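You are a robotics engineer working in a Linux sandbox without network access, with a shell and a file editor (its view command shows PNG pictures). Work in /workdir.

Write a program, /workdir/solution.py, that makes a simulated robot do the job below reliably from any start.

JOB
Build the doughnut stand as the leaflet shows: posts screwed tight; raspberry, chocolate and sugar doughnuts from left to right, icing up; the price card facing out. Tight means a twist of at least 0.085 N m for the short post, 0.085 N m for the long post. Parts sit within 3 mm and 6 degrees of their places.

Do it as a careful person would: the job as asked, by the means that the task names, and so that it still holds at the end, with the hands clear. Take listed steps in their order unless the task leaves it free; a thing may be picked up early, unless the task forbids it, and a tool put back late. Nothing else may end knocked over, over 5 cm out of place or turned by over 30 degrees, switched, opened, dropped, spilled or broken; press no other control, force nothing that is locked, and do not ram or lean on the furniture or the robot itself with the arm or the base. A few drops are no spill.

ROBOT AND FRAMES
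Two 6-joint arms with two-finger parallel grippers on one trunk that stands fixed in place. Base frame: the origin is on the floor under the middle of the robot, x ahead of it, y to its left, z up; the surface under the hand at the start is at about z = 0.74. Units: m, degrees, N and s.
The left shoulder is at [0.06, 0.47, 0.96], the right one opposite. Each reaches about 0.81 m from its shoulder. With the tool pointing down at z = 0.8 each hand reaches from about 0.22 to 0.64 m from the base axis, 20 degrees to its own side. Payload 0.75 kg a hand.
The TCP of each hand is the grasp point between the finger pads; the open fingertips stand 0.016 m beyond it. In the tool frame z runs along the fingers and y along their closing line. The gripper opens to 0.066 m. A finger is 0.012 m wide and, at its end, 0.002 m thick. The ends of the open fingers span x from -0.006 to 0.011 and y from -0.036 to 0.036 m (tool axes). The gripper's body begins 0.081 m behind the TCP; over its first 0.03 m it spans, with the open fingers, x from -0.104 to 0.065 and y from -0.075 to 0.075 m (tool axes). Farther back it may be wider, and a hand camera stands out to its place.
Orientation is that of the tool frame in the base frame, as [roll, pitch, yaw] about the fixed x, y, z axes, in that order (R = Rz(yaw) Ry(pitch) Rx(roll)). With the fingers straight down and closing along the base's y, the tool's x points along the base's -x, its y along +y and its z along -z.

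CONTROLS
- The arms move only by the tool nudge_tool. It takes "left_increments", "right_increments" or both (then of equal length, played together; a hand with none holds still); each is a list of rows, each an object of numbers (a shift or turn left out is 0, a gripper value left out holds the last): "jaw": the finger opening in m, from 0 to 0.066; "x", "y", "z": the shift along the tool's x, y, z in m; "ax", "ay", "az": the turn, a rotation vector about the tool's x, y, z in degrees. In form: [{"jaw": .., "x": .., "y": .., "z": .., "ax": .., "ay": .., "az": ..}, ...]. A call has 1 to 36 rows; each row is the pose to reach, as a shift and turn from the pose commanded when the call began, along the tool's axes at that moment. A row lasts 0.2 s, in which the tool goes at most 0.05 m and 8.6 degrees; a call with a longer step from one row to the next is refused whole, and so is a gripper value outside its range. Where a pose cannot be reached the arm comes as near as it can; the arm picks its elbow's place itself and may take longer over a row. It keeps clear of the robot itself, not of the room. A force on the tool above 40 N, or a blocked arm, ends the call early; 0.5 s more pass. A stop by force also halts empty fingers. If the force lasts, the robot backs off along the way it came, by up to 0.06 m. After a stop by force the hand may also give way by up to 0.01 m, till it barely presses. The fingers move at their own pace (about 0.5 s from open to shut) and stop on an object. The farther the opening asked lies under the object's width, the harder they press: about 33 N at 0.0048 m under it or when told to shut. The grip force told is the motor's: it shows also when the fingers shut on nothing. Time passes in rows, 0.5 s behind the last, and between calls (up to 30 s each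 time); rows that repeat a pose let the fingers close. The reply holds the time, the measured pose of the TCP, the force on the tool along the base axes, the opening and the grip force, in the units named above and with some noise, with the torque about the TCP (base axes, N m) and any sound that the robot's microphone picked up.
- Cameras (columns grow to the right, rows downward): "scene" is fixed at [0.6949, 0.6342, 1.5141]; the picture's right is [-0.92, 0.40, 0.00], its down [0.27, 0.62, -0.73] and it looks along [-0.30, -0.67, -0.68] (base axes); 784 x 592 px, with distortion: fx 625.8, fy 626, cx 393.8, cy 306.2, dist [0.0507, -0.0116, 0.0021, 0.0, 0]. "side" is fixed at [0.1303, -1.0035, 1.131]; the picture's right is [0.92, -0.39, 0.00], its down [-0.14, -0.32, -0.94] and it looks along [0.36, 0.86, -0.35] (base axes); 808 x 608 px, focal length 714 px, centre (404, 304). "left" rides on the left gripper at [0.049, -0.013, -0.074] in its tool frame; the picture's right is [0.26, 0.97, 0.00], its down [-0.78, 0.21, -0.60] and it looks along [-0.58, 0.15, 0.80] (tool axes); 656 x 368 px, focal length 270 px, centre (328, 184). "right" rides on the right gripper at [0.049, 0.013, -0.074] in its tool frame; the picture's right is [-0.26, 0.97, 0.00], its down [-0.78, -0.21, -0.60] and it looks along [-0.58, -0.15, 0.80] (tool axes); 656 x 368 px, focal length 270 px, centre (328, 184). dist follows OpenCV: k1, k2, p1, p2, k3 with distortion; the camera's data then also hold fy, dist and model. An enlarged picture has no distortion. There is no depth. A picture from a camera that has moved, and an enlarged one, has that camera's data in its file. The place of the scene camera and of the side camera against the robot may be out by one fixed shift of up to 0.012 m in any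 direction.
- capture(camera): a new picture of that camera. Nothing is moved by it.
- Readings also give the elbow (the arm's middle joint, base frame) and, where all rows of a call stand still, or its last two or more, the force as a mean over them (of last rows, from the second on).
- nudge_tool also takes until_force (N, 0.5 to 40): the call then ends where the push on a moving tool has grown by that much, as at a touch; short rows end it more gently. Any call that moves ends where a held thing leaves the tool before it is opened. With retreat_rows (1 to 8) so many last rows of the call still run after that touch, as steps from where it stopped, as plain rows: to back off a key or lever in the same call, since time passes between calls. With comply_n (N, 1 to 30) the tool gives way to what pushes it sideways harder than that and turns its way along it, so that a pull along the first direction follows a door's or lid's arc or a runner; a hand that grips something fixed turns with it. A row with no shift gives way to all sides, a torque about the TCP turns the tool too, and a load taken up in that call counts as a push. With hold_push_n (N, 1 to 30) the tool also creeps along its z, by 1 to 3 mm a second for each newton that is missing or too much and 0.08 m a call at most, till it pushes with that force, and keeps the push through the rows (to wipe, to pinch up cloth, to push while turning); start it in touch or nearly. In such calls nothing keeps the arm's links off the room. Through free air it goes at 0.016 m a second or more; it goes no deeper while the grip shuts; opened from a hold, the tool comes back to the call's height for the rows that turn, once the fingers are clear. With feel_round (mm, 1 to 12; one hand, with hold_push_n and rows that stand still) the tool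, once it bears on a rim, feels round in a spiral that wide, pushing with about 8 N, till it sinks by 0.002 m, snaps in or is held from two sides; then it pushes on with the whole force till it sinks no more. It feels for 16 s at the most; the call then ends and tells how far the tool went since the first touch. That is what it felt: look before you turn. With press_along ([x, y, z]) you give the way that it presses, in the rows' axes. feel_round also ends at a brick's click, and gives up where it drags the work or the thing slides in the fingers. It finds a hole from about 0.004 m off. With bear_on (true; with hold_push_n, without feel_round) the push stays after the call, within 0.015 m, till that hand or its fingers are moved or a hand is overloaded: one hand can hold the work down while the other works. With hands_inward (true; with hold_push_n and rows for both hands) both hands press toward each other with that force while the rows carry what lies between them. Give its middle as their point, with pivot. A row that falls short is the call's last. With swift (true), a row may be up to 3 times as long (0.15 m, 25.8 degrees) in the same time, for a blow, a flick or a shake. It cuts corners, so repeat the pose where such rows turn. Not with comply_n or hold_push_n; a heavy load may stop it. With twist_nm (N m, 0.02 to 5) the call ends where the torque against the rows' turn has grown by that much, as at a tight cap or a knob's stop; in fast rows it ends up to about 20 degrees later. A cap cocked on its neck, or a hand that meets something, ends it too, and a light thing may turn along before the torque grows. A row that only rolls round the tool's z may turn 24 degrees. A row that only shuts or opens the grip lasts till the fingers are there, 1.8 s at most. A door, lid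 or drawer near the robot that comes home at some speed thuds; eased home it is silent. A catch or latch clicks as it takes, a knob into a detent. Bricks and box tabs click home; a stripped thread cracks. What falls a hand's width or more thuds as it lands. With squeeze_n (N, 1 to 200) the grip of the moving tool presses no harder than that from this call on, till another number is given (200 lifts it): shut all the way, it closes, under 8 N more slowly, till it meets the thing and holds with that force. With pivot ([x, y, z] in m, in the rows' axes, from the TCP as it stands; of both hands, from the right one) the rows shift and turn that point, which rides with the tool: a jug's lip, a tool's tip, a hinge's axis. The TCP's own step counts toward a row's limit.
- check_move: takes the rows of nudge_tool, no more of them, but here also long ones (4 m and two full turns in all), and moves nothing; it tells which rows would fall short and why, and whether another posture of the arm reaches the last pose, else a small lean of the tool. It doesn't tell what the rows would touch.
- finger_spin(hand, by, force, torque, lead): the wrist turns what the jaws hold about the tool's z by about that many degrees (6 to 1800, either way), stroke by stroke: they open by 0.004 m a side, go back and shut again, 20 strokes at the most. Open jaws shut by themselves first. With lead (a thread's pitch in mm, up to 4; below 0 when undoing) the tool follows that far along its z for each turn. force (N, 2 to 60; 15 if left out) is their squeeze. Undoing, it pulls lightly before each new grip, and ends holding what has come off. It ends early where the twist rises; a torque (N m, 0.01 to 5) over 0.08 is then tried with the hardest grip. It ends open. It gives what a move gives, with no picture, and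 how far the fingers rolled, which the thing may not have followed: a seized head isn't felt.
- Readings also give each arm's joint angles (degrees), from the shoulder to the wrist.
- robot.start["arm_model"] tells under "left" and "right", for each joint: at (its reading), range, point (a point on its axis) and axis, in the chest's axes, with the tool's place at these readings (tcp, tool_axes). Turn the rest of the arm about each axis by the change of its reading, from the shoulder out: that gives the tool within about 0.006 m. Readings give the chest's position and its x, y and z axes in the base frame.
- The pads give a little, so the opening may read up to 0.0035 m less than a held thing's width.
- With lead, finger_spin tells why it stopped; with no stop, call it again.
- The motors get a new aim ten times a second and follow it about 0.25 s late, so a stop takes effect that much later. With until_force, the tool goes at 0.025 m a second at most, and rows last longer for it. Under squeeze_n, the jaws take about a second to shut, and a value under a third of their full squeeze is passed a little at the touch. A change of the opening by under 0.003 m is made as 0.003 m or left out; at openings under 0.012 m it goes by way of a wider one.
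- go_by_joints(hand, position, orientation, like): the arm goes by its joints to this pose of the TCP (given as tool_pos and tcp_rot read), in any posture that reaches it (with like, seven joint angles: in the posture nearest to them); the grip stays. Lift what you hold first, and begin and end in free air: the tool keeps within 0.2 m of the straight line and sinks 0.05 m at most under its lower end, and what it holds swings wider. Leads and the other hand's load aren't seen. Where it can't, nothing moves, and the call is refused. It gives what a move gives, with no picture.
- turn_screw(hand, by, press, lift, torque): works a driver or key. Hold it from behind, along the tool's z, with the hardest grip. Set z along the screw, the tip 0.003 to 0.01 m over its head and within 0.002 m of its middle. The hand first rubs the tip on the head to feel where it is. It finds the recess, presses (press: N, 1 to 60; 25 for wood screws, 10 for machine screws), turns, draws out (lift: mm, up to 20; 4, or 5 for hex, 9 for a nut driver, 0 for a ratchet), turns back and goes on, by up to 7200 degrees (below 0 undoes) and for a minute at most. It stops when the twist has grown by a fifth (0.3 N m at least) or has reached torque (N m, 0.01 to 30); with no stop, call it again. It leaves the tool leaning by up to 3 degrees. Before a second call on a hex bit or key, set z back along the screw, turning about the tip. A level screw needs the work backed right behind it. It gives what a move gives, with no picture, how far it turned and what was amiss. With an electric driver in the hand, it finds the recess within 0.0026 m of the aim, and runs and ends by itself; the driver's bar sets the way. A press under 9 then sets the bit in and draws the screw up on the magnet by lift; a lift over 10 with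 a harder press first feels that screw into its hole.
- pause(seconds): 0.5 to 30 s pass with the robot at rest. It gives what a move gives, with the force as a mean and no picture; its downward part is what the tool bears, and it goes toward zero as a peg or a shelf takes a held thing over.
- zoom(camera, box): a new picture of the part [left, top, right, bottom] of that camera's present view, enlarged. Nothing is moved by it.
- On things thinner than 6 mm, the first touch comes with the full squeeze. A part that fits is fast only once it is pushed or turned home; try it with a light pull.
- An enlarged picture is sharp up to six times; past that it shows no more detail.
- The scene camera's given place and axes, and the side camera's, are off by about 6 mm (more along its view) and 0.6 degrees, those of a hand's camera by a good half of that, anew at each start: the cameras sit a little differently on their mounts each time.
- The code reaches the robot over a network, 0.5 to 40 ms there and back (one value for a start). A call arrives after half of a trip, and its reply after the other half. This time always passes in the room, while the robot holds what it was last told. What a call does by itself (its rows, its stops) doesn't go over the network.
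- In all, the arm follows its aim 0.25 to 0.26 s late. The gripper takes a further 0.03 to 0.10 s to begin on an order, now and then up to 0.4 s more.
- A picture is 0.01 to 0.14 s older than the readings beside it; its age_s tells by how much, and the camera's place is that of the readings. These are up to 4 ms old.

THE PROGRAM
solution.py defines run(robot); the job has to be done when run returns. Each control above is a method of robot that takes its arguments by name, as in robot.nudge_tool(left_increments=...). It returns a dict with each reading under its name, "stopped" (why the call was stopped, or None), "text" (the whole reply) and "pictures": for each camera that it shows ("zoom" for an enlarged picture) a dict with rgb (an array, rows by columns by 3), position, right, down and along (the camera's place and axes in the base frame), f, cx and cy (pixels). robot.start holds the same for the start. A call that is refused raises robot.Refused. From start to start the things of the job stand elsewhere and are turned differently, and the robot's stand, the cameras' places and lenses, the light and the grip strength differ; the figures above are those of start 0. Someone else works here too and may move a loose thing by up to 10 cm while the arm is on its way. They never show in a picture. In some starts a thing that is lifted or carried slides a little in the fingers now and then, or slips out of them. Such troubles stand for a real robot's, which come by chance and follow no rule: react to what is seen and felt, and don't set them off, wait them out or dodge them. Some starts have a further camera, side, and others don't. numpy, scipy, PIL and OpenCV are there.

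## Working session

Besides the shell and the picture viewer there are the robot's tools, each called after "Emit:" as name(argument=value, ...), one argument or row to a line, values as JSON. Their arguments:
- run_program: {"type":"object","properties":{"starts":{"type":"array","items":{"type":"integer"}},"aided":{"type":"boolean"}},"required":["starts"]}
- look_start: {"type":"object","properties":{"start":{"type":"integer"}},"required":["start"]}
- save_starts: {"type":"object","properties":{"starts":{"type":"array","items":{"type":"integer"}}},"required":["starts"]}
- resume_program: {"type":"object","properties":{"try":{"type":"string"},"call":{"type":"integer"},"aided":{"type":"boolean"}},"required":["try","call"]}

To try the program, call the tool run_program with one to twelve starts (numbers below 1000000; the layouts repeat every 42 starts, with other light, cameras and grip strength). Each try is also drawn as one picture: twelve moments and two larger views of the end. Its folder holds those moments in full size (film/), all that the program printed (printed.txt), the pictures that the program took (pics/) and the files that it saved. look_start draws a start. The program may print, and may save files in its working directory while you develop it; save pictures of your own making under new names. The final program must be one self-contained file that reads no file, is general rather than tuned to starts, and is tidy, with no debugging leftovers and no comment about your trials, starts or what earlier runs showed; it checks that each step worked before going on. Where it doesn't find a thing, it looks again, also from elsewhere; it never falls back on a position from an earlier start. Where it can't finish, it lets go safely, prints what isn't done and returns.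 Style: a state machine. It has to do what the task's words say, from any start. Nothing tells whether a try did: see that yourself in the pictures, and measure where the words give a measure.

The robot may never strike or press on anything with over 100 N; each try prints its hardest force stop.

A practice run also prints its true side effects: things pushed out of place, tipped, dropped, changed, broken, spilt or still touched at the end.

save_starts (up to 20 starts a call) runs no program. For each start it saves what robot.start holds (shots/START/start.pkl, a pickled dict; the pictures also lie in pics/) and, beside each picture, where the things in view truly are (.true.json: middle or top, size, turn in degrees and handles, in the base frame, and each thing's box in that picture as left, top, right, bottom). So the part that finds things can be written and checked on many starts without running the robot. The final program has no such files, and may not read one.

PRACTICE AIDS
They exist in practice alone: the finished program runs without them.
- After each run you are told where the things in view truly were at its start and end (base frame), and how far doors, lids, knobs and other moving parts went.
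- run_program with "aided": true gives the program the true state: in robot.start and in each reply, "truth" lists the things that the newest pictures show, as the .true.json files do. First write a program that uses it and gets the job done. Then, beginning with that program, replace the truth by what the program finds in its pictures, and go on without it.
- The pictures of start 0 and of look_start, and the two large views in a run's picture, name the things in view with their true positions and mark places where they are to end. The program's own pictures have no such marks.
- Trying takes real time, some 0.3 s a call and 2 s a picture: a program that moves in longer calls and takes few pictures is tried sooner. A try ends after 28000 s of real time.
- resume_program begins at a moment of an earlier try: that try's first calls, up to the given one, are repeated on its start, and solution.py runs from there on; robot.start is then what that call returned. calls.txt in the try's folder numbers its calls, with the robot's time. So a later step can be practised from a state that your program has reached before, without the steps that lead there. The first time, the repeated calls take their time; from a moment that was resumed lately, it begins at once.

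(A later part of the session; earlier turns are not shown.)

```bash
cd /workdir/dev; python3 judge.py 059; cd ..; for d in runs/059*; do echo == $d; grep "flank\|UPSET\|take_off\|Setback" $d/trace.txt | cut -c1-130; done
```

```text
059_start100 OK  sb 1 | rasp 0.3 2.1 1.4 post 819 | choc 2.2 0.8 1.8 0.8 | sugar 1.5 0.5 0.7 | card 0.6 z791 yaw 1 t0 | tw [0.085, 0.085, 0.085] t 1889.6
059_start101 OK  sb 0 | rasp 1.3 0.4 0.4 post 819 | choc 1.5 1.5 1.5 0.9 | sugar 0.6 1.9 2.8 | card 0.4 z791 yaw 0 t0 | tw [0.085, 0.085, 0.085] t 1590.3
059_start86 OK  sb 4 | rasp 0.6 2.2 0.6 post 819 | choc 1.1 1.1 1.1 0.9 | sugar 1.4 0.7 0.7 | card 1.6 z791 yaw 0 t0 | tw [0.085, 0.085, 0.085] t 2281.0
059_start92 OK  sb 1 | rasp 1.5 1.5 1.2 post 819 | choc 2.6 1.2 1.9 0.9 | sugar 2.0 1.2 0.6 | card 0.2 z791 yaw 1 t0 | tw [0.085, 0.085, 0.085] t 2280.8
059_start96 OK  sb 2 | rasp 1.0 1.6 0.9 post 819 | choc 1.2 1.2 1.0 0.3 | sugar 1.3 0.8 0.8 | card 0.2 z791 yaw 0 t0 | tw [0.085, 0.085, 0.085] t 1912.7
059_start97 OK  sb 0 | rasp 2.4 0.5 1.7 | choc 1.5 0.8 1.6 0.8 | sugar 1.3 1.2 1.8 post 819 | card 1.2 z791 yaw 0 t0 | tw [0.085, 0.085, 0.085] t 1634.2
059_start98 OK  sb 1 | rasp 0.6 0.6 0.6 | choc 0.4 1.9 1.3 1.3 | sugar 1.2 0.2 0.8 post 819 | card 1.4 z791 yaw 0 t0 | tw [0.085, 0.085, 0.085] t 1968.2
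059_start99 OK  sb 0 | rasp 1.8 0.5 0.6 post 819 | choc 0.4 0.8 2.1 0.8 | sugar 1.3 0.7 0.7 | card 1.4 z791 yaw 1 t0 | tw [0.085, 0.085, 0.085] t 1605.7
== runs/059_start100
277s c166 v48 PRINT Setback in DISCS: the disc is not where it was
1161s c800 v127    flank left 1 like 0.99 [0. 0.] true [1. 0. 0.]
1241s c847 v137    flank left 1 like 0.98 [0. 0.] true [1. 0. 0.]
1241s c847 v137    flank left 2 like 0.95 [0. 0.] true [0. 0. 0.]
1241s c847 v137 FORCED UPSET 0 3
1241s c847 v137 take_off 0
1296s c882 v142    flank left 1 like 0.98 [0. 0.] true [1. 0. 0.]
1330s c906 v148    flank left 1 like 0.98 [0. 0.] true [1. 0. 0.]
1330s c906 v148    flank left 2 like 0.98 [0. 0.] true [0. 0. 0.]
1470s c974 v164    flank right 1 like 0.97 [0. 0.] true [0. 0. 0.]
1552s c1018 v174    flank right 1 like 0.96 [0. 0.] true [0. 0. 0.]
1552s c1018 v174    flank right 2 like 0.93 [0. 0.] true [0. 0. 0.]
1655s c1071 v186    flank right 1 like 0.96 [0. 0.] true [0. 0. 0.]
1655s c1071 v186    flank right 2 like 0.95 [0. 0.] true [ 0. -1.  0.]
1655s c1071 v186    flank right 3 like 0.92 [ 0.2 -0.4] true [ 0.  0. -1.]
1735s c1117 v198    flank right 1 like 0.95 [-0.2  0.3] true [0. 0. 0.]
1774s c1141 v204    flank right 1 like 0.97 [-0.2  0.3] true [0. 0. 0.]
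1774s c1141 v204    flank right 2 like 0.87 [0. 0.] true [0. 0. 0.]
== runs/059_start101
955s c610 v103    flank left 1 like 0.98 [0. 0.] true [0. 0. 0.]
1035s c653 v113    flank left 1 like 0.98 [0. 0.] true [0. 0. 0.]
1035s c653 v113    flank left 2 like 0.96 [0. 0.] true [0. 0. 0.]
1130s c701 v126    flank right 1 like 0.98 [0. 0.] true [0. 0. 1.]
1130s c701 v126 FORCED UPSET 1 2
1130s c701 v126 take_off 1
1228s c743 v135    flank right 1 like 0.97 [0. 0.] true [0. 0. 0.]
1317s c787 v143    flank right 1 like 0.97 [0. 0.] true [0. 0. 0.]
1317s c787 v143    flank right 2 like 0.95 [ 0.  -0.4] true [0. 0. 0.]
1363s c811 v149    flank right 1 like 0.97 [0. 0.] true [0. 0. 0.]
1363s c811 v149    flank right 2 like 0.96 [0. 0.] true [0. 0. 0.]
1363s c811 v149    flank right 3 like 0.97 [-0.   0.4] true [0. 0. 0.]
1443s c857 v161    flank right 1 like 0.98 [0. 0.] true [0. 0. 0.]
1505s c898 v171    flank right 1 like 0.98 [0. 0.] true [0. 0. 0.]
1505s c898 v171    flank right 2 like 0.77 [-0.   0.4] true [0. 0. 0.]
== runs/059_start86
226s c116 v50 PRINT Setback in PLACE_BASE: the left arm was stopped: stopped in row 5 (left hand): the held thing left the tool; t
286s c160 v68 PRINT Setback in SURVEY: the right arm fell short of a pose
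620s c403 v120 PRINT Setback in DISCS: the disc is not where it was
1352s c947 v198    flank right 1 like 0.97 [0. 0.] true [0. 0. 0.]
1396s c971 v204    flank right 1 like 0.96 [0. 0.] true [0. 0. 0.]
1396s c971 v204    flank right 2 like 0.91 [0. 0.] true [ 0. -1.  0.]
1591s c1084 v226    flank left 1 like 0.97 [0. 0.] true [0. 0. 0.]
1689s c1141 v238    flank left 1 like 0.97 [0. 0.] true [0. 0. 0.]
1689s c1141 v238    flank left 2 like 0.97 [0. 0.] true [0. 0. 0.]
1780s c1193 v250    flank left 1 like 0.95 [0. 0.] true [0. 0. 0.]
1780s c1193 v250    flank left 2 like 0.97 [-0.4  0.2] true [0. 0. 0.]
1780s c1193 v250    flank left 3 like 0.95 [0. 0.] true [0. 0. 0.]
1780s c1193 v250 FORCED UPSET 1 4
1780s c1193 v250 take_off 1
1808s c1209 v253    flank left 1 like 0.96 [0. 0.] true [0. 0. 0.]
1808s c1209 v253    flank left 2 like 0.96 [-0.4  0.2] true [0. 0. 0.]
1859s c1246 v261    flank left 1 like 0.96 [0. 0.] true [0. 0. 0.]
1859s c1246 v261    flank left 2 like 0.97 [-0.4  0.2] true [0. 0. 0.]
1859s c1246 v261    flank left 3 like 0.97 [0. 0.] true [0. 0. 0.]
2027s c1339 v281    flank left 1 like 0.99 [0. 0.] true [0. 0. 0.]
2051s c1350 v284 PRINT Setback in DOUGHNUTS: the right arm was stopped: stopped in row 5 (right hand): the held thing left the too
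2191s c1439 v316    flank left 1 like 0.99 [0. 0.] true [0. 0. 0.]
2191s c1439 v316    flank left 2 like 0.92 [0. 0.] true [0. 0. 0.]
== runs/059_start92
334s c186 v55 PRINT Setback in DISCS: the left arm was stopped: stopped in row 6 (left hand): the held thing left the tool; the co
1192s c776 v134    flank right 1 like 0.98 [0. 0.] true [0. 0. 0.]
1275s c821 v142    flank right 1 like 0.96 [0.3 0.5] true [0. 0. 0.]
1275s c821 v142    flank right 2 like 0.92 [0.6 0.9] true [1. 1. 0.]
1275s c821 v142 FORCED UPSET 0 3
1275s c821 v142 take_off 0
1313s c840 v145    flank right 1 like 0.97 [0.3 0.5] true [0. 0. 0.]
1367s c870 v151    flank right 1 like 0.96 [0.3 0.5] true [0. 0. 0.]
1367s c870 v151    flank right 2 like 0.93 [0. 0.] true [0. 0. 0.]
1533s c968 v171    flank left 1 like 0.97 [0. 0.] true [0. 0. 0.]
1609s c1009 v181    flank left 1 like 0.97 [0. 0.] true [0. 0. 0.]
1609s c1009 v181    flank left 2 like 0.96 [0. 0.] true [0. 0. 0.]
1706s c1073 v193    flank left 1 like 0.97 [0. 0.] true [0. 0. 0.]
1706s c1073 v193    flank left 2 like 0.97 [0. 0.] true [0. 0. 0.]
1706s c1073 v193    flank left 3 like 0.97 [0. 0.] true [0. 0. 1.]
1869s c1166 v213    flank left 1 like 0.99 [0. 0.] true [0. 0. 0.]
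1975s c1229 v225    flank left 1 like 0.99 [0. 0.] true [1. 0. 0.]
1975s c1229 v225    flank left 2 like 0.86 [0. 0.] true [0. 0. 0.]
== runs/059_start96
216s c99 v42 PRINT Setback in PLACE_BASE: the disc is not where it was
1147s c748 v128    flank right 1 like 0.98 [0.4 0. ] true [0. 0. 0.]
1202s c786 v136    flank right 1 like 0.97 [0. 0.] true [0. 0. 0.]
1202s c786 v136    flank right 2 like 0.96 [-0.4 -0. ] true [0. 0. 0.]
1238s c809 v140 PRINT Setback in DOUGHNUTS: the right arm was stopped: stopped in row 1 (right hand): the held thing left the tool
1363s c883 v152    flank right 1 like 0.98 [0. 0.] true [0. 0. 0.]
1431s c919 v160    flank right 1 like 0.97 [0. 0.] true [0. 0. 0.]
1431s c919 v160    flank right 2 like 0.95 [0. 0.] true [0. 0. 1.]
1431s c919 v160 FORCED UPSET 1 3
1431s c919 v160 take_off 1
1469s c935 v163    flank right 1 like 0.97 [0. 0.] true [0. 0. 0.]
1512s c958 v169    flank right 1 like 0.98 [0. 0.] true [0. 0. 0.]
1512s c958 v169    flank right 2 like 0.97 [0. 0.] true [0. 0. 0.]
1578s c995 v177    flank right 1 like 0.97 [0.4 0. ] true [0. 0. 0.]
1578s c995 v177    flank right 2 like 0.97 [0. 0.] true [0. 0. 0.]
1578s c995 v177    flank right 3 like 0.97 [0. 0.] true [0. 0. 0.]
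1742s c1077 v197    flank left 1 like 0.98 [0. 0.] true [ 0. -1.  0.]
1822s c1121 v207    flank left 1 like 0.99 [0. 0.] true [0. 0. 0.]
1822s c1121 v207    flank left 2 like 0.83 [0. 0.] true [0. 0. 1.]
== runs/059_start97
983s c650 v103    flank left 1 like 0.94 [0. 0.] true [0. 0. 0.]
1066s c698 v113    flank left 1 like 0.94 [0. 0.] true [0. 0. 0.]
1066s c698 v113    flank left 2 like 0.98 [0. 0.] true [-1.  0.  0.]
1163s c751 v125    flank right 1 like 0.96 [0. 0.] true [ 0. -1.  0.]
1231s c791 v133    flank right 1 like 0.96 [0. 0.] true [ 0. -1.  0.]
1231s c791 v133    flank right 2 like 0.93 [-0.1  0.4] true [-1.  0.  0.]
1273s c814 v139    flank right 1 like 0.95 [0. 0.] true [ 0. -1.  0.]
1273s c814 v139    flank right 2 like 0.94 [0. 0.] true [-1.  0.  0.]
1273s c814 v139    flank right 3 like 0.95 [0. 0.] true [0. 0. 0.]
1390s c886 v155    flank right 1 like 0.98 [0. 0.] true [0. 0. 0.]
1458s c929 v165    flank right 1 like 0.97 [0. 0.] true [0. 0. 0.]
1458s c929 v165    flank right 2 like 0.83 [-0.4 -0.1] true [0. 0. 0.]
1458s c929 v165 FORCED UPSET 2 3
1458s c929 v165 take_off 2
1495s c946 v168    flank right 1 like 0.98 [0. 0.] true [0. 0. 0.]
1547s c976 v176    flank right 1 like 0.98 [0. 0.] true [0. 0. 0.]
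1547s c976 v176    flank right 2 like 0.82 [0. 0.] true [0. 0. 0.]
== runs/059_start98
1043s c713 v112    flank left 1 like 0.99 [0. 0.] true [0. 0. 0.]
1043s c713 v112 FORCED UPSET 0 2
1043s c713 v112 take_off 0
1109s c754 v121    flank left 1 like 0.98 [0. 0.] true [0. 0. 0.]
1183s c797 v131    flank left 1 like 0.97 [0. 0.] true [0. 0. 0.]
1183s c797 v131    flank left 2 like 0.96 [0. 0.] true [0. 0. 0.]
1377s c901 v155    flank left 1 like 0.98 [0. 0.] true [0. 0. 1.]
1458s c948 v165    flank left 1 like 0.98 [0. 0.] true [0. 0. 1.]
1458s c948 v165    flank left 2 like 0.95 [0. 0.] true [0. 0. 0.]
1532s c991 v175    flank left 1 like 0.99 [0. 0.] true [0. 0. 1.]
1532s c991 v175    flank left 2 like 0.93 [0. 0.] true [0. 0. 0.]
1532s c991 v175    flank left 3 like 0.98 [0. 0.] true [0. 0. 0.]
1678s c1077 v193 PRINT Setback in CENTRE: the fingers missed the sugar
1811s c1150 v220    flank right 1 like 0.97 [-0.6  1. ] true [-1.  1.  2.]
1887s c1190 v230    flank right 1 like 0.97 [-0.7  0.6] true [-1.  1.  2.]
1887s c1190 v230    flank right 2 like 0.91 [-0.5 -0.3] true [0. 0. 0.]
== runs/059_start99
1052s c709 v101    flank right 1 like 0.97 [0. 0.] true [0. 0. 0.]
1091s c738 v107    flank right 1 like 0.98 [0. 0.] true [0. 0. 0.]
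1091s c738 v107    flank right 2 like 0.95 [0. 0.] true [0. 0. 0.]
1091s c738 v107 FORCED UPSET 0 3
1091s c738 v107 take_off 0
1123s c754 v110    flank right 1 like 0.95 [0. 0.] true [0. 0. 0.]
1154s c774 v116    flank right 1 like 0.97 [0. 0.] true [0. 0. 0.]
1154s c774 v116    flank right 2 like 0.94 [0. 0.] true [0. 0. 0.]
1241s c826 v128    flank right 1 like 0.98 [0. 0.] true [0. 0. 0.]
1279s c849 v134    flank right 1 like 0.97 [0. 0.] true [0. 0. 0.]
1279s c849 v134    flank right 2 like 0.95 [0. 0.] true [0. 0. 0.]
1316s c873 v140    flank right 1 like 0.97 [0. 0.] true [0. 0. 0.]
1316s c873 v140    flank right 2 like 0.95 [0. 0.] true [0. 0. 0.]
1316s c873 v140    flank right 3 like 0.94 [0. 0.] true [0. 0. 0.]
1451s c951 v156    flank right 1 like 0.97 [-0.3 -0.3] true [ 0. -1. -1.]
1512s c991 v166    flank right 1 like 0.98 [-0.3 -0.3] true [ 0. -1. -1.]
1512s c991 v166    flank right 2 like 0.87 [0. 0.] true [-1.  0.  0.]
```

```bash
cd /workdir; grep "stack 2" runs/059_start101/trace.txt; grep "stack 1 1" runs/059_start92/trace.txt;  grep "stack 0 1" runs/059_start97/trace.txt; grep "stack 1 1" runs/059_start100/trace.txt; F='veins\|   fit\|   held \|== call\|press\|picked\|find_base\|roll\|play\|hauled\|outlines'; grep -v "$F" runs/059_start98/trace.txt | awk '$1+0>=1600 && $1+0<1830'; sed -n 1,198p src/58_things.py
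```

```text
1397s c830 v154    stack 2 1 sugar [-0.8  0.7] true [0.1 0.6]
1437s c855 v160    stack 2 2 sugar [0.7 1. ] true [1.1 1.6]
1499s c896 v170    stack 2 3 sugar [1.  0.7] true [1.1 2.6]
1580s c957 v184    stack 2 3 sugar [0.9 0.9] true [1.1 2.6]
1446s c919 v160    stack 1 1 chocolate [-1.  -0.3] true [-1.9 -1.8]
881s c597 v90    stack 0 1 raspberry [ 1.1 -1.6] true [ 0.5 -0.1]
897s c608 v92    stack 0 1 raspberry [-0.9  0.9] true [-1.5  1.9]
1376s c929 v153    stack 1 1 chocolate [1.2 0.2] true [1.3 1.7]
1608s c1034 v185 pick left sugar [332.1 -31.6 740. ] tilt 0 az -60
1630s c1044 v188 thread_ring 2
1648s c1055 v190    stack 2 2 sugar [ 0.4 -1.7] true [ 1.1 -0.8]
1657s c1060 v191    retaken True left tilt 0 0.0462
1667s c1071 v192    stack 2 2 sugar [-2.   1.6] true [-0.9  2.2]
1678s c1077 v193 PRINT Setback in CENTRE: the fingers missed the sugar
1678s c1077 v193    at close_on < retake_ring < centre < work
1682s c1080 v193 survey
1736s c1119 v212 bench {'disc': 0, 'card': 1, 'raspberry': 0, 'chocolate': 0, 'sugar': 1, 'overturned doughnut': 0, 'short post': 0, 'long post': 0} base [443.2 164.3] -102
1743s c1121 v213    stack 2 2 sugar [-3.   1.9] true [-2.9  2.2]
1755s c1127 v216 study True sugar [ 671.2 -408.8  754.7] lean 11 to -112 {'name': 'mini sugar doughnut', 'centre': [0.667, -0.405, 0.755], 'size': [0.056, 0.053, 0.021], 'yaw': 96.0, 'tilt': 12, 'foot_top_z': [0.738, 0.772]}
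1769s c1130 v217    stack 2 2 sugar [-2.8  1.9] true [-2.9  2.2]
1793s c1141 v218    retaken True left tilt 0 0.0452
1800s c1147 v219    stack 2 2 sugar [-0.4  0.2] true [0.1 0.2]
1811s c1150 v220    flank right 1 like 0.97 [-0.6  1. ] true [-1.  1.  2.]
1811s c1150 v220 ferry
1815s c1152 v221 pick right sugar [ 672.  -406.9  744.4] tilt 20 az -0
1828s c1161 v224 set_down [332. -36. 740.]
# ---------------------------------------------------------------- the loose parts
def post_shape(length):
    """The wooden part of a post, above its brass ferrule."""
    dome = [(POST_RADIUS * np.cos(a), length + POST_RADIUS * (np.sin(a) - 1)) for a in np.radians([0, 20, 40, 60, 80])]
    return lathe([(POST_RADIUS, FERRULE)] + dome, 32)


def rate_disc(view):
    return 1 - np.maximum(view.ground, ramp(view.light, 0.8, 1.1)), 1 - view.dark


def rate_ring(view):
    return 1 - view.ground, np.maximum(view.plain, view.dark)


def rate_post(view):
    return view.warm * (1 - view.brass) * ramp(view.light, 0.25, 0.4), np.ones_like(view.warm)


def rate_card(view, lightest=0.95):
    """The card mirrors what is near it: grey at a glancing angle, and dark brown over its holder."""
    grey = ramp(view.light, lightest, lightest - 0.2) * (1 - view.ground) * ramp(view.warmth, 0.25, 0.15)
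    body, width = np.maximum(grey, ramp(view.light, 0.56, 0.46) * view.warm), int(view.focal / 40) | 1
    return cv2.morphologyEx(body, cv2.MORPH_CLOSE, np.ones((width, width), np.uint8)), 1 - body


def rate_card_on_marble(view):
    return rate_card(view, 0.78)


def rate_rack(view):
    return view.warm, view.ground


DISC_SHAPE = lathe([(DISC_RADIUS, 0.0), (DISC_RADIUS, DISC_HEIGHT - 0.0008), (DISC_RADIUS - 0.0008, DISC_HEIGHT)])
# A doughnut's coating makes its outline sit a little high.
RING_SHAPE = lathe([(0.019 + 0.0095 * np.cos(a), 0.0015 + RING_HEIGHT / 2 * (1 + np.sin(a)))
                    for a in np.radians(np.arange(-90, 91, 15))])
CARD_SHAPE = block(np.r_[-CARD[:2] / 2, 0.0], np.r_[CARD[:2] / 2, CARD[2]])
RACK_SHAPE = block(np.r_[-RACK[:2] / 2, 0.002], np.r_[RACK[:2] / 2, RACK[2]])
# For each kind of part: its shape, its rating, its radius and height, its width in the grip, the squeeze it takes.
KINDS = {"disc": (DISC_SHAPE, rate_disc, DISC_RADIUS, DISC_HEIGHT, (0.053, 0.061), 200),
         "card": (CARD_SHAPE, rate_card, CARD[1] / 2, CARD[2], (0.001, 0.005), 200)}
KINDS.update({name: (RING_SHAPE, rate_ring, RING_RADIUS, RING_HEIGHT, (0.044, 0.060), 3.0) for name in (*FLAVOURS, OVERTURNED)})
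KINDS.update({name: (post_shape(length), rate_post, POST_RADIUS, length, (0.011, 0.016), 200)
              for name, length in POST_LENGTHS.items()})
CARD_GUESSES = 0.007 * np.array([(x, y, 0) for x in (0, 1, -1) for y in (0, 1, -1)])    # its print has false edges
PAD = 0.008 * UP    # where the pads hold a post or the card, in the tool frame


class Thing:
    """A part, with its origin in the middle of its foot."""

    def __init__(self, kind, frame):
        self.kind, self.pose = kind, frame
        self.moves = self.setbacks = 0
        self.shape, self.rate, self.radius, self.height, self.grip_range, self.squeeze = KINDS[kind]

    @property
    def place(self):
        return self.pose[:3, 3]

    @property
    def middle(self):
        return apply(self.pose, self.height / 2 * UP)

    @property
    def is_upright(self):
        return self.pose[2, 2] > np.cos(np.radians(15.0))

    @property
    def is_ring(self):
        return self.shape is RING_SHAPE

    @property
    def is_round(self):
        return self.kind == "disc" or self.is_ring

    @property
    def open_jaw(self):
        return WIDE_OPEN if self.is_round else 0.036

    @property
    def release_jaw(self):
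        return WIDE_OPEN if self.is_round else 2 * self.radius + 0.012

    def obstacle(self):
        if self.kind == "card":
            return prism(self.place, self.place[2] + self.height, (CARD[0] / 2, 0.0), self.radius, heading(self.pose[:3, 0]))
        axis = self.pose[:3, 2]
        slant = np.hypot(axis[0], axis[1])
        top = self.middle[2] + self.height / 2 * abs(axis[2]) + self.radius * slant
        return prism(self.middle, top, (self.height / 2 * slant, 0.0), self.radius, heading(axis))

    def grip_rotations(self, tilt):
        """The tool rotations with this tilt against the part's axis in which the pads lie square on it."""
        if self.kind == "card":
            return [tool_rotation(heading(self.pose[:3, 0]) + turn, tilt) for turn in (0, 180)]
        slant = np.eye(3) if self.is_upright else self.pose[:3, :3]
        return [slant @ tool_rotation(azimuth, tilt) for azimuth in range(0, 360, 10)]

    def grip_pose(self, rotation):
        """The tool pose with this rotation at which the pads lie on the part."""
        if self.is_round:
            depth, gap = (0.004, 0.002) if self.kind == "disc" else (0.007, 0.003)
            tilt = np.radians(lean(rotation[:, 2] @ self.pose[:3, :3]))
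            pad, height = FINGERTIP - depth * UP, gap + depth * np.cos(tilt) + 0.0055 * np.sin(tilt)
        elif self.is_upright:
            pad, height = PAD, self.height - (0.008 if self.kind == "card" else 0.012)
        else:
            pad, height = FINGERTIP - 0.0035 * UP, self.height - 0.016
        return pose(apply(self.pose, height * UP) - rotation @ pad, rotation)

    def in_grip(self, tool):
        """The part's pose in the tool frame once the pads have centred it and set it square."""
        held = inverse(tool) @ self.pose
        axis, across = held[:3, 2] * (1, 0, 1) / np.hypot(held[0, 2], held[2, 2]), np.array([0.0, np.sign(held[1, 1]), 0.0])
        height = (PAD - held[:3, 3]) @ axis
        foot = apply(held, height * UP) * (1, 0, 1) - height * axis
        return pose(foot, np.column_stack([np.cross(across, axis), across, axis]))

    def hull_points(self):
        """A few points all over the part, in its own frame."""
        if self.kind == "card":
            return block(CARD_SHAPE.min(0), CARD_SHAPE.max(0), 0.02)
        return lathe([(self.radius, z) for z in np.linspace(0, self.height, int(self.height / 0.02) + 2)], 10)

    def is_clear(self, points):
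        """Which points have an outline to go by: a disc's wall mirrors the ground, and holders hide a part's foot."""
        return points[:, 2] > (-1.0 if self.is_ring else {"disc": 0.007, "card": 0.014}.get(self.kind, 0.03))

    def fit(self, views, guess, spread, rough=True):
        """The part's pose and its support. A doughnut's topping makes its outline too ragged for a narrow search."""
        reaches = (0.012, 0.005, 0.003) if self.is_ring else (0.012, 0.005, 0.002, 0.0015)
        shifts = CARD_GUESSES if rough and self.kind == "card" else CARD_GUESSES[:1]
        return max((fit_shape(views, self.shape, guess @ pose(shift), spread, self.rate, reaches[0 if rough else 1:],
                              keep=self.is_clear) for shift in shifts), key=lambda fit: fit[1])

    def fit_fallen(self, views):
        """The pose and the support of a part that may lie on something or lean on it."""
        if not self.is_round:
            return self.fit(views, self.pose, (0.006, 0.006, 0.006, 8.0, 8.0, 0.01))
        guesses = [from_twist(np.r_[self.middle + rise * UP, slant, 0.0]) @ pose(-self.height / 2 * UP)
                   for rise in (0.0, 0.012) for slant in ((0, 0), (28, 0), (-28, 0), (0, 28), (0, -28))]
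        return max((self.fit(views, guess, (0.01, 0.01, 0.01, 15.0, 15.0, 0.01)) for guess in guesses), key=lambda fit: fit[1])

    def fit_held(self, view, held):
        """The part's pose in the tool frame and its support; between the pads it can only slide and swing."""
        def keep(points):
            return (self.kind != "disc") | self.is_clear(apply(inverse(held), points + PAD))

        shape, swings = apply(held, self.shape) - PAD, (0,)
        if self.is_ring:
            middle = shape.mean(0)
            shape = middle + (shape - middle) * (1.025, (view.opening + 0.0025) / (2 * RING_RADIUS), 1.0)
            spread = (0.0015, 0.0002, 0.0002, 0.03, 0.1, 0.01)
        elif self.kind == "disc":
            spread = (0.003, 0.001, 0.0005, 0.3, 0.6, 0.01)
        else:
            spread, swings = (0.002, 0.0005, 0.001, 1.0, 4.0, 1.0), (0, 6, -6, 12, -12, 18, -18, 26, -26, 34, -34)
        best, best_support = held, 0.0
        for swing in swings:
            found, support = fit_shape([view], shape, pose(PAD, rot_y(swing)), spread, self.rate, (0.006, 0.002, 0.001),
                                       frame=lambda _: view.arm.mount(), keep=keep)
            if support > best_support + 0.03:
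                best, best_support = found @ pose(-PAD) @ held, support
            if best_support > 0.9:
                break
        return best, best_support


def top_colours(views, frame):
    """The mean lightness, crimson and warmth of the top of a doughnut with this pose."""
    points, samples = apply(frame, lathe([(radius, 0.019) for radius in (0.014, 0.018, 0.022)], 36)), []
    for view in views:
        pixels = view.project(points)[None]
        ratings = view.light, view.crimson, view.warmth, 1.0
        samples.append([view.sample(rating * view.open, pixels).sum() for rating in ratings])
    *sums, count = np.sum(samples, axis=0)
    return np.array(sums) / max(count, 1.0)


def top_ring(view, foot, counts):
    """Seen from straight above a stack with this foot: how surely it shows, how many doughnuts it has, and the top one."""
    fits = [fit_shape([view], RING_SHAPE, shifted(foot, RING_HEIGHT * (count - 1) * UP), (0.004, 0.004, 0.02, 0.01, 0.01, 0.01),
                      rate_ring, (0.007, 0.003)) for count in counts]
    found, support = max(fits, key=lambda fit: fit[1])
    light, crimson, warmth = top_colours([view], found)
    if light < 0.7 and warmth < 0.3:
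        return support, 0, None
    count, flavour = max(1, round((found[2, 3] - foot[2, 3]) / RING_HEIGHT) + 1), flavour_of(light, crimson, warmth)
    if count == 1 and flavour == "chocolate":   # where the disc's rim shows beside it, the two look alike
        beside_disc = view.open * view.beside([apply(foot, DISC_SHAPE * (1.02, 1.02, 0.0))])
        found = fit_shape([view], RING_SHAPE, levelled(found, foot[2, 3] + 0.0015), (0.004, 0.004, 0.0005, 0.01, 0.01, 0.01),
                          rate_ring, (0.003, 0.003, 0.003), unhidden=lambda _: beside_disc)[0]
    return support, count, Thing(flavour, found)
```

```bash
cd /workdir; cat src/10_head.py src/20_geom.py src/30_arm.py src/35_room.py
```

```text
"""Builds the doughnut stand of the leaflet."""
from enum import Enum, auto

import cv2
import numpy as np
from scipy import ndimage
from scipy.optimize import least_squares
from scipy.spatial.transform import Rotation

# ---------------------------------------------------------------- the parts (m)
TABLE = 0.740
TRAY = TABLE + 0.006
SLAB = np.array([0.270, 0.130, 0.025])
MARBLE = TABLE + 0.028
# Places on the stand: origin in the middle of the marble's top, -y towards the customer.
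STUDS = np.array([[-0.085, 0.022, 0.0], [0.0, 0.022, 0.0], [0.085, 0.022, 0.0]])
STUD_HEIGHT = 0.017
SLOT = np.array([0.0, -0.048, 0.0])
BRASS = np.array([0.074, 0.012, 0.011])
DISC_RADIUS, DISC_HEIGHT = 0.029, 0.009
RING_RADIUS, RING_HEIGHT = 0.029, 0.021
POST_RADIUS, FERRULE = 0.007, 0.011
POST_LENGTHS = {"short post": 0.085, "long post": 0.106}
THREAD_START = DISC_HEIGHT + 0.004      # a post's foot over the marble when its thread begins to bite
THREAD_TURNS, THREAD_PITCH = 4.0, 0.001
CARD = np.array([0.060, 0.003, 0.046])
RACK, RACK_HOLES, RACK_FLOOR = np.array([0.180, 0.060, 0.030]), (-0.06, 0.0, 0.06), 0.008
HOLDER, HOLDER_FLOOR = np.array([0.076, 0.052, 0.012]), 0.012
LEAFLET, LEAFLET_LEAN = np.array([0.43, 0.30]), 0.25
# What goes on each stud, from left to right as the customer sees it.
POSTS = ("short post", "long post", "short post")
FLAVOURS, RING_COUNTS = ("raspberry", "chocolate", "sugar"), (3, 4, 3)
OVERTURNED = "overturned doughnut"      # one that lies icing down, which hides its flavour
PART_COUNTS = {"disc": 3, "short post": 2, "long post": 1, "card": 1, **dict(zip(FLAVOURS, RING_COUNTS))}
UP = np.array([0.0, 0.0, 1.0])


class Setback(Exception):
    """A step did not work out; the state machine looks again and repeats it."""


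# ---------------------------------------------------------------- geometry
def rot_y(degrees):
    c, s = np.cos(np.radians(degrees)), np.sin(np.radians(degrees))
    return np.array([[c, 0.0, s], [0.0, 1.0, 0.0], [-s, 0.0, c]])


def rot_z(degrees):
    c, s = np.cos(np.radians(degrees)), np.sin(np.radians(degrees))
    return np.array([[c, -s, 0.0], [s, c, 0.0], [0.0, 0.0, 1.0]])


def pose(position=(0.0, 0.0, 0.0), rotation=None):
    matrix = np.eye(4)
    matrix[:3, 3] = position
    if rotation is not None:
        matrix[:3, :3] = rotation
    return matrix


def inverse(frame):
    return pose(-frame[:3, :3].T @ frame[:3, 3], frame[:3, :3].T)


def apply(frame, points):
    return np.asarray(points, float) @ frame[:3, :3].T + frame[:3, 3]


def shifted(frame, shift):
    return pose(frame[:3, 3] + shift, frame[:3, :3])


def levelled(frame, height):
    return pose(np.r_[frame[:2, 3], height], rot_z(heading(frame[:3, 0])))


def from_twist(twist):
    """Pose from a shift (m) and a rotation vector (degrees)."""
    return pose(twist[:3], cv2.Rodrigues(np.radians(np.asarray(twist[3:6], float)))[0])


def to_twist(frame):
    return np.r_[frame[:3, 3], Rotation.from_matrix(frame[:3, :3]).as_rotvec(degrees=True)]


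def heading(vector):
    return np.degrees(np.arctan2(vector[1], vector[0]))


def wrap(degrees):
    return (degrees + 180.0) % 360.0 - 180.0


def lean(axis):
    """Angle between an axis and the vertical."""
    return np.degrees(np.arccos(min(1.0, abs(axis[2]))))


def flat_distance(a, b):
    return np.linalg.norm(np.asarray(a)[..., :2] - np.asarray(b)[..., :2], axis=-1)


def tool_rotation(azimuth, tilt=0.0):
    """Fingers down, leaning by tilt towards azimuth, closing level and across it."""
    return rot_z(azimuth) @ rot_y(180.0 - tilt)


def lathe(profile, sides=48):
    """Points of a round body from its (radius, height) profile."""
    turn = np.linspace(0.0, 2 * np.pi, sides, endpoint=False)
    return np.array([[r * np.cos(a), r * np.sin(a), z] for r, z in profile for a in turn])


def block(low, high, step=np.inf):
    """Points on the surface of a box, at most step apart."""
    axes = [np.linspace(a, b, max(2, int(np.ceil((b - a) / step)) + 1)) for a, b in zip(low, high)]
    points = np.stack(np.meshgrid(*axes, indexing="ij"), -1).reshape(-1, 3)
    return points[(np.isclose(points, low) | np.isclose(points, high)).any(1)]


# ---------------------------------------------------------------- the arms
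SHOULDERS = {"left": np.array([0.06, 0.47, 0.96]), "right": np.array([0.06, -0.47, 0.96])}
UPPER_ARM = np.array([0.06, 0.0, 0.30])
FOREARM, HAND_LENGTH = 0.30, 0.1998
JOINT_LOW = np.array([-110.0, -60.0, 22.0, -100.0, 6.0, -168.0])
JOINT_HIGH = np.array([110.0, 69.5, 165.0, 100.0, 121.0, 168.0])
COMPLIANCE = np.array([0.75, 0.15, 0.15, 0.5, 0.4, 0.0])    # how far each joint gives, in degrees a newton metre
MOST_LEAD = 0.06                                            # an arm that trails its command by more counts as blocked
WIDE_OPEN = 0.066
HAND_FOCAL, HAND_PICTURE = 270.0, np.array([656, 368])
FINGERTIP = np.array([0.0035, 0.0, 0.016])
# Cross sections of a finger: z, lowest x, highest x, inner and outer y beyond the half opening.
FINGER = np.array([[0.016, -0.002, 0.009, 0.0, 0.002], [-0.025, -0.017, 0.018, 0.0035, 0.020],
                   [-0.045, -0.028, 0.028, 0.005, 0.026], [-0.068, -0.021, 0.020, 0.007, 0.026]])
HAND_BODY = np.vstack([block((-0.020, -0.075, -0.097), (0.020, 0.075, -0.078), 0.014),
                       block((0.038, -0.025, -0.097), (0.065, 0.025, -0.082), 0.014),
                       block((0.043, -0.025, -0.082), (0.056, 0.025, -0.073), 0.014),
                       block((-0.116, -0.025, -0.135), (-0.060, 0.025, -0.095), 0.018),
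                       block((-0.040, -0.030, -0.200), (0.040, 0.030, -0.100), 0.030)])


def finger_section(row, side, opening):
    z, x0, x1, y0, y1 = row
    return [[x, side * (opening / 2 + y), z] for x in (x0, (x0 + x1) / 2, x1) for y in (y0, y1)]


def hand_points(opening):
    """Points all over the hand, in the tool frame."""
    rows = [[np.interp(-z, -FINGER[:, 0], column) for column in FINGER.T]
            for z in np.linspace(FINGER[0, 0], FINGER[-1, 0], 13)]
    return np.vstack([HAND_BODY] + [finger_section(row, side, opening) for row in rows for side in (-1, 1)])


class Arm:
    """One arm, with a model of its joint errors and of its joints' friction.

    Poses are true poses in the base frame; joints are in the terms of the readings.
    """

    def __init__(self, robot, hand):
        self.robot, self.hand = robot, hand
        self.side = 1.0 if hand == "right" else -1.0
        self.shoulder = SHOULDERS[hand]
        self.errors = np.zeros(15)          # joint offsets, gravity flex, camera mount
        self.lag_trim = np.zeros((6, 2))    # learnt part of the lag, by joint and direction
        self.command = None                 # joints last commanded; None when not known
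        self.load = None                    # points of the held thing, in the tool frame
        self.table_tint = None
        self.take_reading(robot.start)
        self.jaw = self.opening
        self.nominal_mount = inverse(self.forward(self.q)) @ picture_pose(robot.start["pictures"][hand])

    # ---- model
    def chain(self, q):
        turned = rot_z(self.side * q[0])
        upper = turned @ rot_y(q[1])
        fore = upper @ rot_y(q[2])
        rolled = fore @ rot_z(self.side * q[3])
        tool = rolled @ rot_y(q[4]) @ rot_z(self.side * q[5])
        elbow = self.shoulder + upper @ UPPER_ARM
        wrist = elbow + fore[:, 2] * FOREARM
        points = np.array([self.shoulder, self.shoulder, elbow, wrist, wrist, wrist])
        axes = np.array([self.side * UP, turned[:, 1], turned[:, 1], self.side * fore[:, 2], rolled[:, 1],
                         self.side * tool[:, 2]])
        return pose(wrist + tool[:, 2] * HAND_LENGTH, tool), points, axes

    def forward(self, q):
        return self.chain(q)[0]

    def backward(self, tool):
        wrist = tool[:3, 3] - tool[:3, 2] * HAND_LENGTH - self.shoulder
        span, upper = np.linalg.norm(wrist), np.linalg.norm(UPPER_ARM)
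        if not 0.1 < span < upper + FOREARM:
            return None
        at_shoulder = np.degrees(np.arccos((upper ** 2 + span ** 2 - FOREARM ** 2) / (2 * upper * span)))
        at_wrist = np.degrees(np.arccos((FOREARM ** 2 + span ** 2 - upper ** 2) / (2 * FOREARM * span)))
        slope = heading((wrist[2], np.hypot(wrist[0], wrist[1])))
        lift = slope - at_shoulder - heading(UPPER_ARM[[2, 0]])
        rest = (rot_z(heading(wrist)) @ rot_y(slope + at_wrist)).T @ tool[:3, :3]
        return np.array([self.side * heading(wrist), lift, slope + at_wrist - lift, self.side * heading(rest[:, 2]),
                         np.degrees(np.arccos(np.clip(rest[2, 2], -1, 1))),
                         self.side * heading((-rest[2, 0], rest[2, 1]))])

    @staticmethod
    def weight_torques(q):
        """Rough torques of the arm's own weight about the shoulder, the elbow and the wrist (N m)."""
        upper = np.linalg.norm(UPPER_ARM) * np.sin(np.radians(q[1] + heading(UPPER_ARM[[2, 0]])))
        fore = FOREARM * np.sin(np.radians(q[1] + q[2]))
        hand = 0.08 * np.sin(np.radians(q[1] + q[2] + q[4] * np.sign(np.cos(np.radians(q[3])))))
        return 7.85 * np.array([2.5 * upper + 1.5 * fore + hand, 1.5 * fore + hand, hand])

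    def joint_errors(self, q, errors):
        total = errors[:6].copy()
        total[[1, 2, 4]] += errors[6:9] * self.weight_torques(q)
        return total

    def tool_at(self, q, errors=None):
        return self.forward(q + self.joint_errors(q, self.errors if errors is None else errors))

    def mount(self, errors=None):
        return self.nominal_mount @ from_twist((self.errors if errors is None else errors)[9:])

    def joints_for(self, tool):
        """The readings at which the tool truly has this pose, or None if it is out of reach."""
        q = self.backward(tool)
        if q is None:
            return None
        q = q - self.joint_errors(q - self.joint_errors(q, self.errors), self.errors)
        return q if np.all(q > JOINT_LOW) and np.all(q < JOINT_HIGH) else None

    @property
    def tool(self):
        return self.tool_at(self.q)

    def bearing(self, place):
        return heading(np.asarray(place)[:2] - self.shoulder[:2])

    def take_reading(self, reply):
        """Fuses the rounded joint angles with the finer readings of the tool and the elbow."""
        q = np.delete(np.array(reply[self.hand + "_joint angles"], float), 2)
        turn = Rotation.from_euler("xyz", reply[self.hand + "_tcp_rot"], degrees=True).as_matrix()
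        tool, points, axes = self.chain(q)
        at_tool = np.radians(np.cross(axes, tool[:3, 3] - points).T)
        at_elbow = np.radians(np.cross(axes, points[2] - points).T) * (np.arange(6) < 2)
        metre = 700.0
        slopes = np.vstack([np.eye(6), axes.T, metre * at_tool, metre * at_elbow])
        misses = np.r_[np.zeros(6), to_twist(pose(rotation=turn @ tool[:3, :3].T))[3:],
                       metre * (reply[self.hand + "_tool_pos"] - tool[:3, 3]),
                       metre * (reply[self.hand + "_elbow"] - points[2])]
        self.q = q + np.linalg.lstsq(slopes, misses, rcond=None)[0]
        self.opening = reply[self.hand + "_opening"]
        self.reply = reply

    # ---- motion
    def lag(self, q, way):
        """How far each joint ends from its command when it moves the given way (-1, 0 or 1)."""
        shoulder, elbow, wrist = self.weight_torques(q)
        sag = np.array([0.0, 0.165 * shoulder, 0.15 * elbow, 0.0, 0.1 + 0.3 * wrist, 0.0])
        friction = np.array([0.30, 0.108 * abs(shoulder), 0.42, 0.18, 0.22, 0.40])
        trim = np.where(way == 0, self.lag_trim.mean(1), self.lag_trim[np.arange(6), (way > 0).astype(int)])
        return sag - way * friction + trim

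    def sync(self):
        """Makes the commanded pose known again, without moving."""
        command = self.q - self.lag(self.q, np.zeros(6))
        command[2] = max(command[2], JOINT_LOW[2] - 6.0)
        tool = self.forward(command)
        self.take_reading(self.robot.go_by_joints(
            hand=self.hand, position=tool[:3, 3].tolist(), like=np.insert(command, 2, 0.0).tolist(),
            orientation=Rotation.from_matrix(tool[:3, :3]).as_euler("xyz", degrees=True).tolist()))
        self.command = command

    def nudge(self, twists, **options):
        rows = [dict(zip(("x", "y", "z", "ax", "ay", "az"), map(float, twist)), jaw=min(float(self.jaw), WIDE_OPEN))
                for twist in twists]
        self.command = None
        self.take_reading(self.robot.nudge_tool(**{self.hand + "_increments": rows}, **options))
        if "out of reach" in self.reply["text"]:
            raise Setback(f"the {self.hand} arm fell short of a pose")

    def send(self, commands, **options):
        """Plays joint commands, a row each, with rows put in between where a step is too long."""
        if self.command is None:
            self.sync()
        rows = [self.command]
        for command in commands:
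            step = to_twist(inverse(self.forward(rows[-1])) @ self.forward(command))
            parts = int(max(np.linalg.norm(step[:3]) / 0.045, np.linalg.norm(step[3:]) / 8.0)) + 1
            rows += list(np.linspace(rows[-1], command, parts + 1)[1:])
        for first in range(1, len(rows), 36):
            origin = inverse(self.forward(self.command))
            batch = rows[first:first + 36]
            self.nudge([to_twist(origin @ self.forward(row)) for row in batch], **options)
            if self.reply["stopped"]:
                raise Setback(f"the {self.hand} arm was stopped: {self.reply['stopped']}")
            self.command = batch[-1]

    def follow(self, path, learn=True, rest=0):
        """Leads the joints along a path, commanding each ahead by its friction."""
        if self.command is None:
            self.sync()
        way, anchor, commands = np.zeros(6), self.q.copy(), []
        for q in path:
            moving = np.abs(q - anchor) > (0.04, 0.07, 0.08, 0.1, 0.1, 0.3)
            way = np.where(moving, np.sign(q - anchor), way)
            anchor = np.where(moving, q, anchor)
            commands.append(q - self.lag(q, way))
        self.send(commands + commands[-1:] * rest)
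        miss = self.q - path[-1]
        if learn and np.abs(miss).max() < 2.0:
            for joint in np.flatnonzero(way):
                self.lag_trim[joint, int(way[joint] > 0)] += 0.4 * miss[joint]
            self.lag_trim = np.clip(self.lag_trim, -0.7, 0.7)

    def line_path(self, start, goal, speed):
        """Joints along a straight line of the tool, a row apart; None if a part is out of reach."""
        twist = to_twist(inverse(start) @ goal)
        rows = int(max(np.linalg.norm(twist[:3]) / (0.2 * speed), np.linalg.norm(twist[3:]) / 5.0)) + 1
        path = [self.joints_for(start @ from_twist(twist * (row + 1) / rows)) for row in range(rows)]
        return None if any(q is None for q in path) else path

    def line(self, goal, speed=0.05, **options):
        path = self.line_path(self.tool, goal, speed)
        if path is None:
            raise Setback(f"a pose is out of the {self.hand} arm's reach")
        self.follow(path, **options)

    def glide(self, corners, speed=0.2):
        """Runs through joint corners with a soft start and a soft stop."""
        corners = np.array([self.q] + list(corners))
        tools = [self.forward(q) for q in corners]
        steps = [to_twist(inverse(a) @ b) for a, b in zip(tools, tools[1:])]
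        rows = np.cumsum([0.0] + [max(np.linalg.norm(step[:3]) / (0.2 * speed), np.linalg.norm(step[3:]) / 7.5,
                                      np.abs(turn).max() / 7.5, 1e-3)
                                  for step, turn in zip(steps, np.diff(corners, axis=0))])
        count = int(np.ceil(rows[-1])) + 3
        paces = np.minimum(1.0, np.minimum(np.arange(1, count + 1), np.arange(count, 0, -1)) / 3.0)
        stations = np.cumsum(paces) / paces.sum() * rows[-1]
        self.follow([np.array([np.interp(s, rows, column) for column in corners.T]) for s in stations], rest=1)

    def settle(self, goal, point=FINGERTIP, level=0.0007, height=0.001, tries=8):
        """Corrects the pose until a point of the tool is within the tolerances of its place."""
        for _ in range(tries):
            miss = apply(self.tool, point) - apply(goal, point)
            if np.hypot(miss[0], miss[1]) <= level and abs(miss[2]) <= height:
                return True
            self.line(goal)
        return False

    def grip(self, opening, squeeze=200, rows=3):
        """Sets the fingers while the arm stands still."""
        self.jaw = opening
        if self.command is None:
            self.nudge(np.zeros((rows, 6)), squeeze_n=squeeze)
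        else:
            self.send([self.q - self.lag(self.q, np.zeros(6))] * rows, squeeze_n=squeeze)

    def roll(self, degrees, pace=20.0, **options):
        """Turns the tool about its own axis; tells whether the turn ran to its end."""
        if self.command is None:
            self.sync()
        angles, command = np.linspace(0, degrees, int(abs(degrees) / pace) + 2)[1:], self.command
        self.nudge([(0, 0, 0, 0, 0, angle) for angle in angles], **options)
        self.command = None if self.reply["stopped"] else command + np.eye(6)[5] * self.side * degrees
        return not self.reply["stopped"]

    def haul(self, shift):
        """Pulls a heavy load along a level line, bearing a part of its weight, for as far as the arm's strength goes."""
        start, length = self.tool, np.linalg.norm(shift)
        force, progress = 4.0 * shift / length + 6.0 * UP, []
        while len(progress) < 8 or progress[-1] > progress[-8] + 0.003:
            progress.append((self.tool[:3, 3] - start[:3, 3]) @ shift / length)
            behind, aim = (shifted(start, shift * min(1.0, (progress[-1] + ahead) / length) + 0.002 * UP)
                           for ahead in (0.0, 0.01))
            origin, q = self.joints_for(behind), self.joints_for(aim)
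            if progress[-1] > length - 0.004 or self.opening < 0.001 or origin is None or q is None:
                return
            _, points, axes = self.chain(q)
            free = q - self.lag(q, np.sign(q - origin) * (np.abs(q - origin) > 0.1))
            give = COMPLIANCE[:, None] * np.cross(axes, aim[:3, 3] - points)
            while flat_distance(self.forward(free + give @ force)[:3, 3], self.forward(self.q)[:3, 3]) > MOST_LEAD:
                force[:2] *= 0.95
            self.send(np.linspace(self.command, free + give @ force, 3)[1:])
            force += (200.0, 200.0, 1500.0) * (aim[:3, 3] - self.tool[:3, 3])
            force[2] = np.clip(force[2], -3.0, 20.0)

    # ---- the hand's camera
    def look(self):
        return View(self.robot.capture(camera=self.hand)["pictures"][self.hand], self)


# ---------------------------------------------------------------- keeping clear
def prism(centre, top, half=(0.0, 0.0), radius=0.0, yaw=0.0, slope=0.0):
    """An obstacle from the table up to top: a box grown by radius, leaning along its x by slope."""
    return np.array([centre[0], centre[1], top, half[0], half[1], radius,
                     np.cos(np.radians(yaw)), np.sin(np.radians(yaw)), slope])


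def gaps_to(points, obstacles):
    """The least distance from points (..., n, 3) to each obstacle; below zero inside it."""
    x, y, top, half_x, half_y, radius, cos, sin, slope = np.array(obstacles, np.float32).T
    points = points.astype(np.float32)
    dx, dy, z = points[..., 0:1] - x, points[..., 1:2] - y, points[..., 2:3]
    along = np.abs(dx * cos + dy * sin - slope * (z - TABLE)) - half_x
    across = np.abs(dy * cos - dx * sin) - half_y
    beside = np.hypot(np.maximum(along, 0), np.maximum(across, 0)) + np.minimum(np.maximum(along, across), 0) - radius
    gap = np.hypot(np.maximum(beside, 0), np.maximum(z - top, 0)) + np.minimum(np.maximum(beside, z - top), 0)
    return gap.min(axis=-2)


def clearance(points, obstacles):
    return gaps_to(points, obstacles).min(axis=-1) if len(obstacles) else np.full(points.shape[:-2], 1.0)


def prism_points(part, bottom, margin):
    """Points all round an upright obstacle, from this height up."""
    x, y, top, half_x, half_y, radius, cos, sin, _ = part
    corners = block((-half_x, -half_y, bottom), (half_x, half_y, top + margin))
    points = corners[:, None] + lathe([(radius + margin, 0.0)], 12)
    return apply(pose((x, y, 0.0), rot_z(heading((cos, sin)))), points.reshape(-1, 3))


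GROUND = prism((0.5, 0.0), TRAY, (2.0, 2.0))
TRUNK = [prism((0.0, 0.0), 0.85, (0.18, 0.64))] + [prism(shoulder, 0.90, radius=0.115) for shoulder in SHOULDERS.values()]


def moving_points(arm):
    points = hand_points(arm.opening)
    return points if arm.load is None else np.vstack([points, arm.load])


def raised(arm, tool, height):
    """Joints for this pose lifted to a height, drawn in towards the shoulder as far as that needs."""
    inward = np.r_[arm.shoulder[:2] - tool[:2, 3], 0.0] / flat_distance(arm.shoulder, tool[:3, 3])
    for pull in np.arange(0.0, 0.2, 0.01):
        q = arm.joints_for(shifted(tool, pull * inward + max(0.0, height - tool[2, 3]) * UP))
        if q is not None:
            return q
    return None


def route_clearance(arm, corners, obstacles):
    """By how much a route keeps more than its due distance, which is less near its two ends.

    An obstacle that the hand is inside of at one end is no excuse for coming too near any other.
    """
    points, route = moving_points(arm), [arm.q]
    for corner in corners:
        route += list(np.linspace(route[-1], corner, int(np.abs(corner - route[-1]).max() / 2.0) + 2)[1:])
    tools = [arm.tool_at(q) for q in route]
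    gaps = np.array([gaps_to(apply(tool, points), obstacles) for tool in tools])
    places, due = np.array([tool[:3, 3] for tool in tools]), 0.025
    for end in (0, -1):
        granted = np.minimum(gaps[end], gaps[end][gaps[end] > 0].min()) - 0.003
        due = np.minimum(due, granted + 0.2 * np.maximum(np.linalg.norm(places - places[end], axis=1, keepdims=True) - 0.04, 0))
    return np.min(gaps - due)


def travel(arm, goal, obstacles, speed=0.2):
    """Takes the arm to these joints by the lowest route that is clear."""
    if goal is None:
        raise Setback(f"a pose is out of the {arm.hand} arm's reach")
    obstacles, routes = list(obstacles) + [GROUND], []
    for height in (0.0, 0.82, 0.86, 0.90, 0.94, 0.98, 1.04, 1.10):
        corners = [raised(arm, arm.tool, height), raised(arm, arm.tool_at(goal), height), goal] if height else [goal]
        if any(corner is None for corner in corners):
            continue
        routes.append((route_clearance(arm, corners, obstacles), corners))
        if routes[-1][0] >= 0:
            break
    spare, corners = max(routes, key=lambda route: route[0])
    if spare < -0.015:
        raise Setback(f"the {arm.hand} arm has no clear route")
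    arm.glide(corners, speed)


def tool_seeing(arm, target, distance, rotation, row=110):
    """The tool pose with this rotation from which the target shows in the given row, midway across."""
    ray = np.array([0.0, (row - HAND_PICTURE[1] / 2) / HAND_FOCAL, 1.0])
    return pose(target - rotation @ apply(arm.mount(), distance * ray / np.linalg.norm(ray)), rotation)


def viewpoint(arm, target, distance, obstacles, turn=0.0, least_tilt=-10):
    """Joints from which the hand's camera looks at the target as steeply as it can; None if it cannot."""
    for tilt in range(least_tilt, 51, 10):
        tool = tool_seeing(arm, target, distance, tool_rotation(arm.bearing(target), tilt) @ rot_z(turn))
        q = arm.joints_for(tool)
        if q is not None and q[4] > 12 and clearance(apply(tool, moving_points(arm)), obstacles) > 0.02:
            return q
    return None
```

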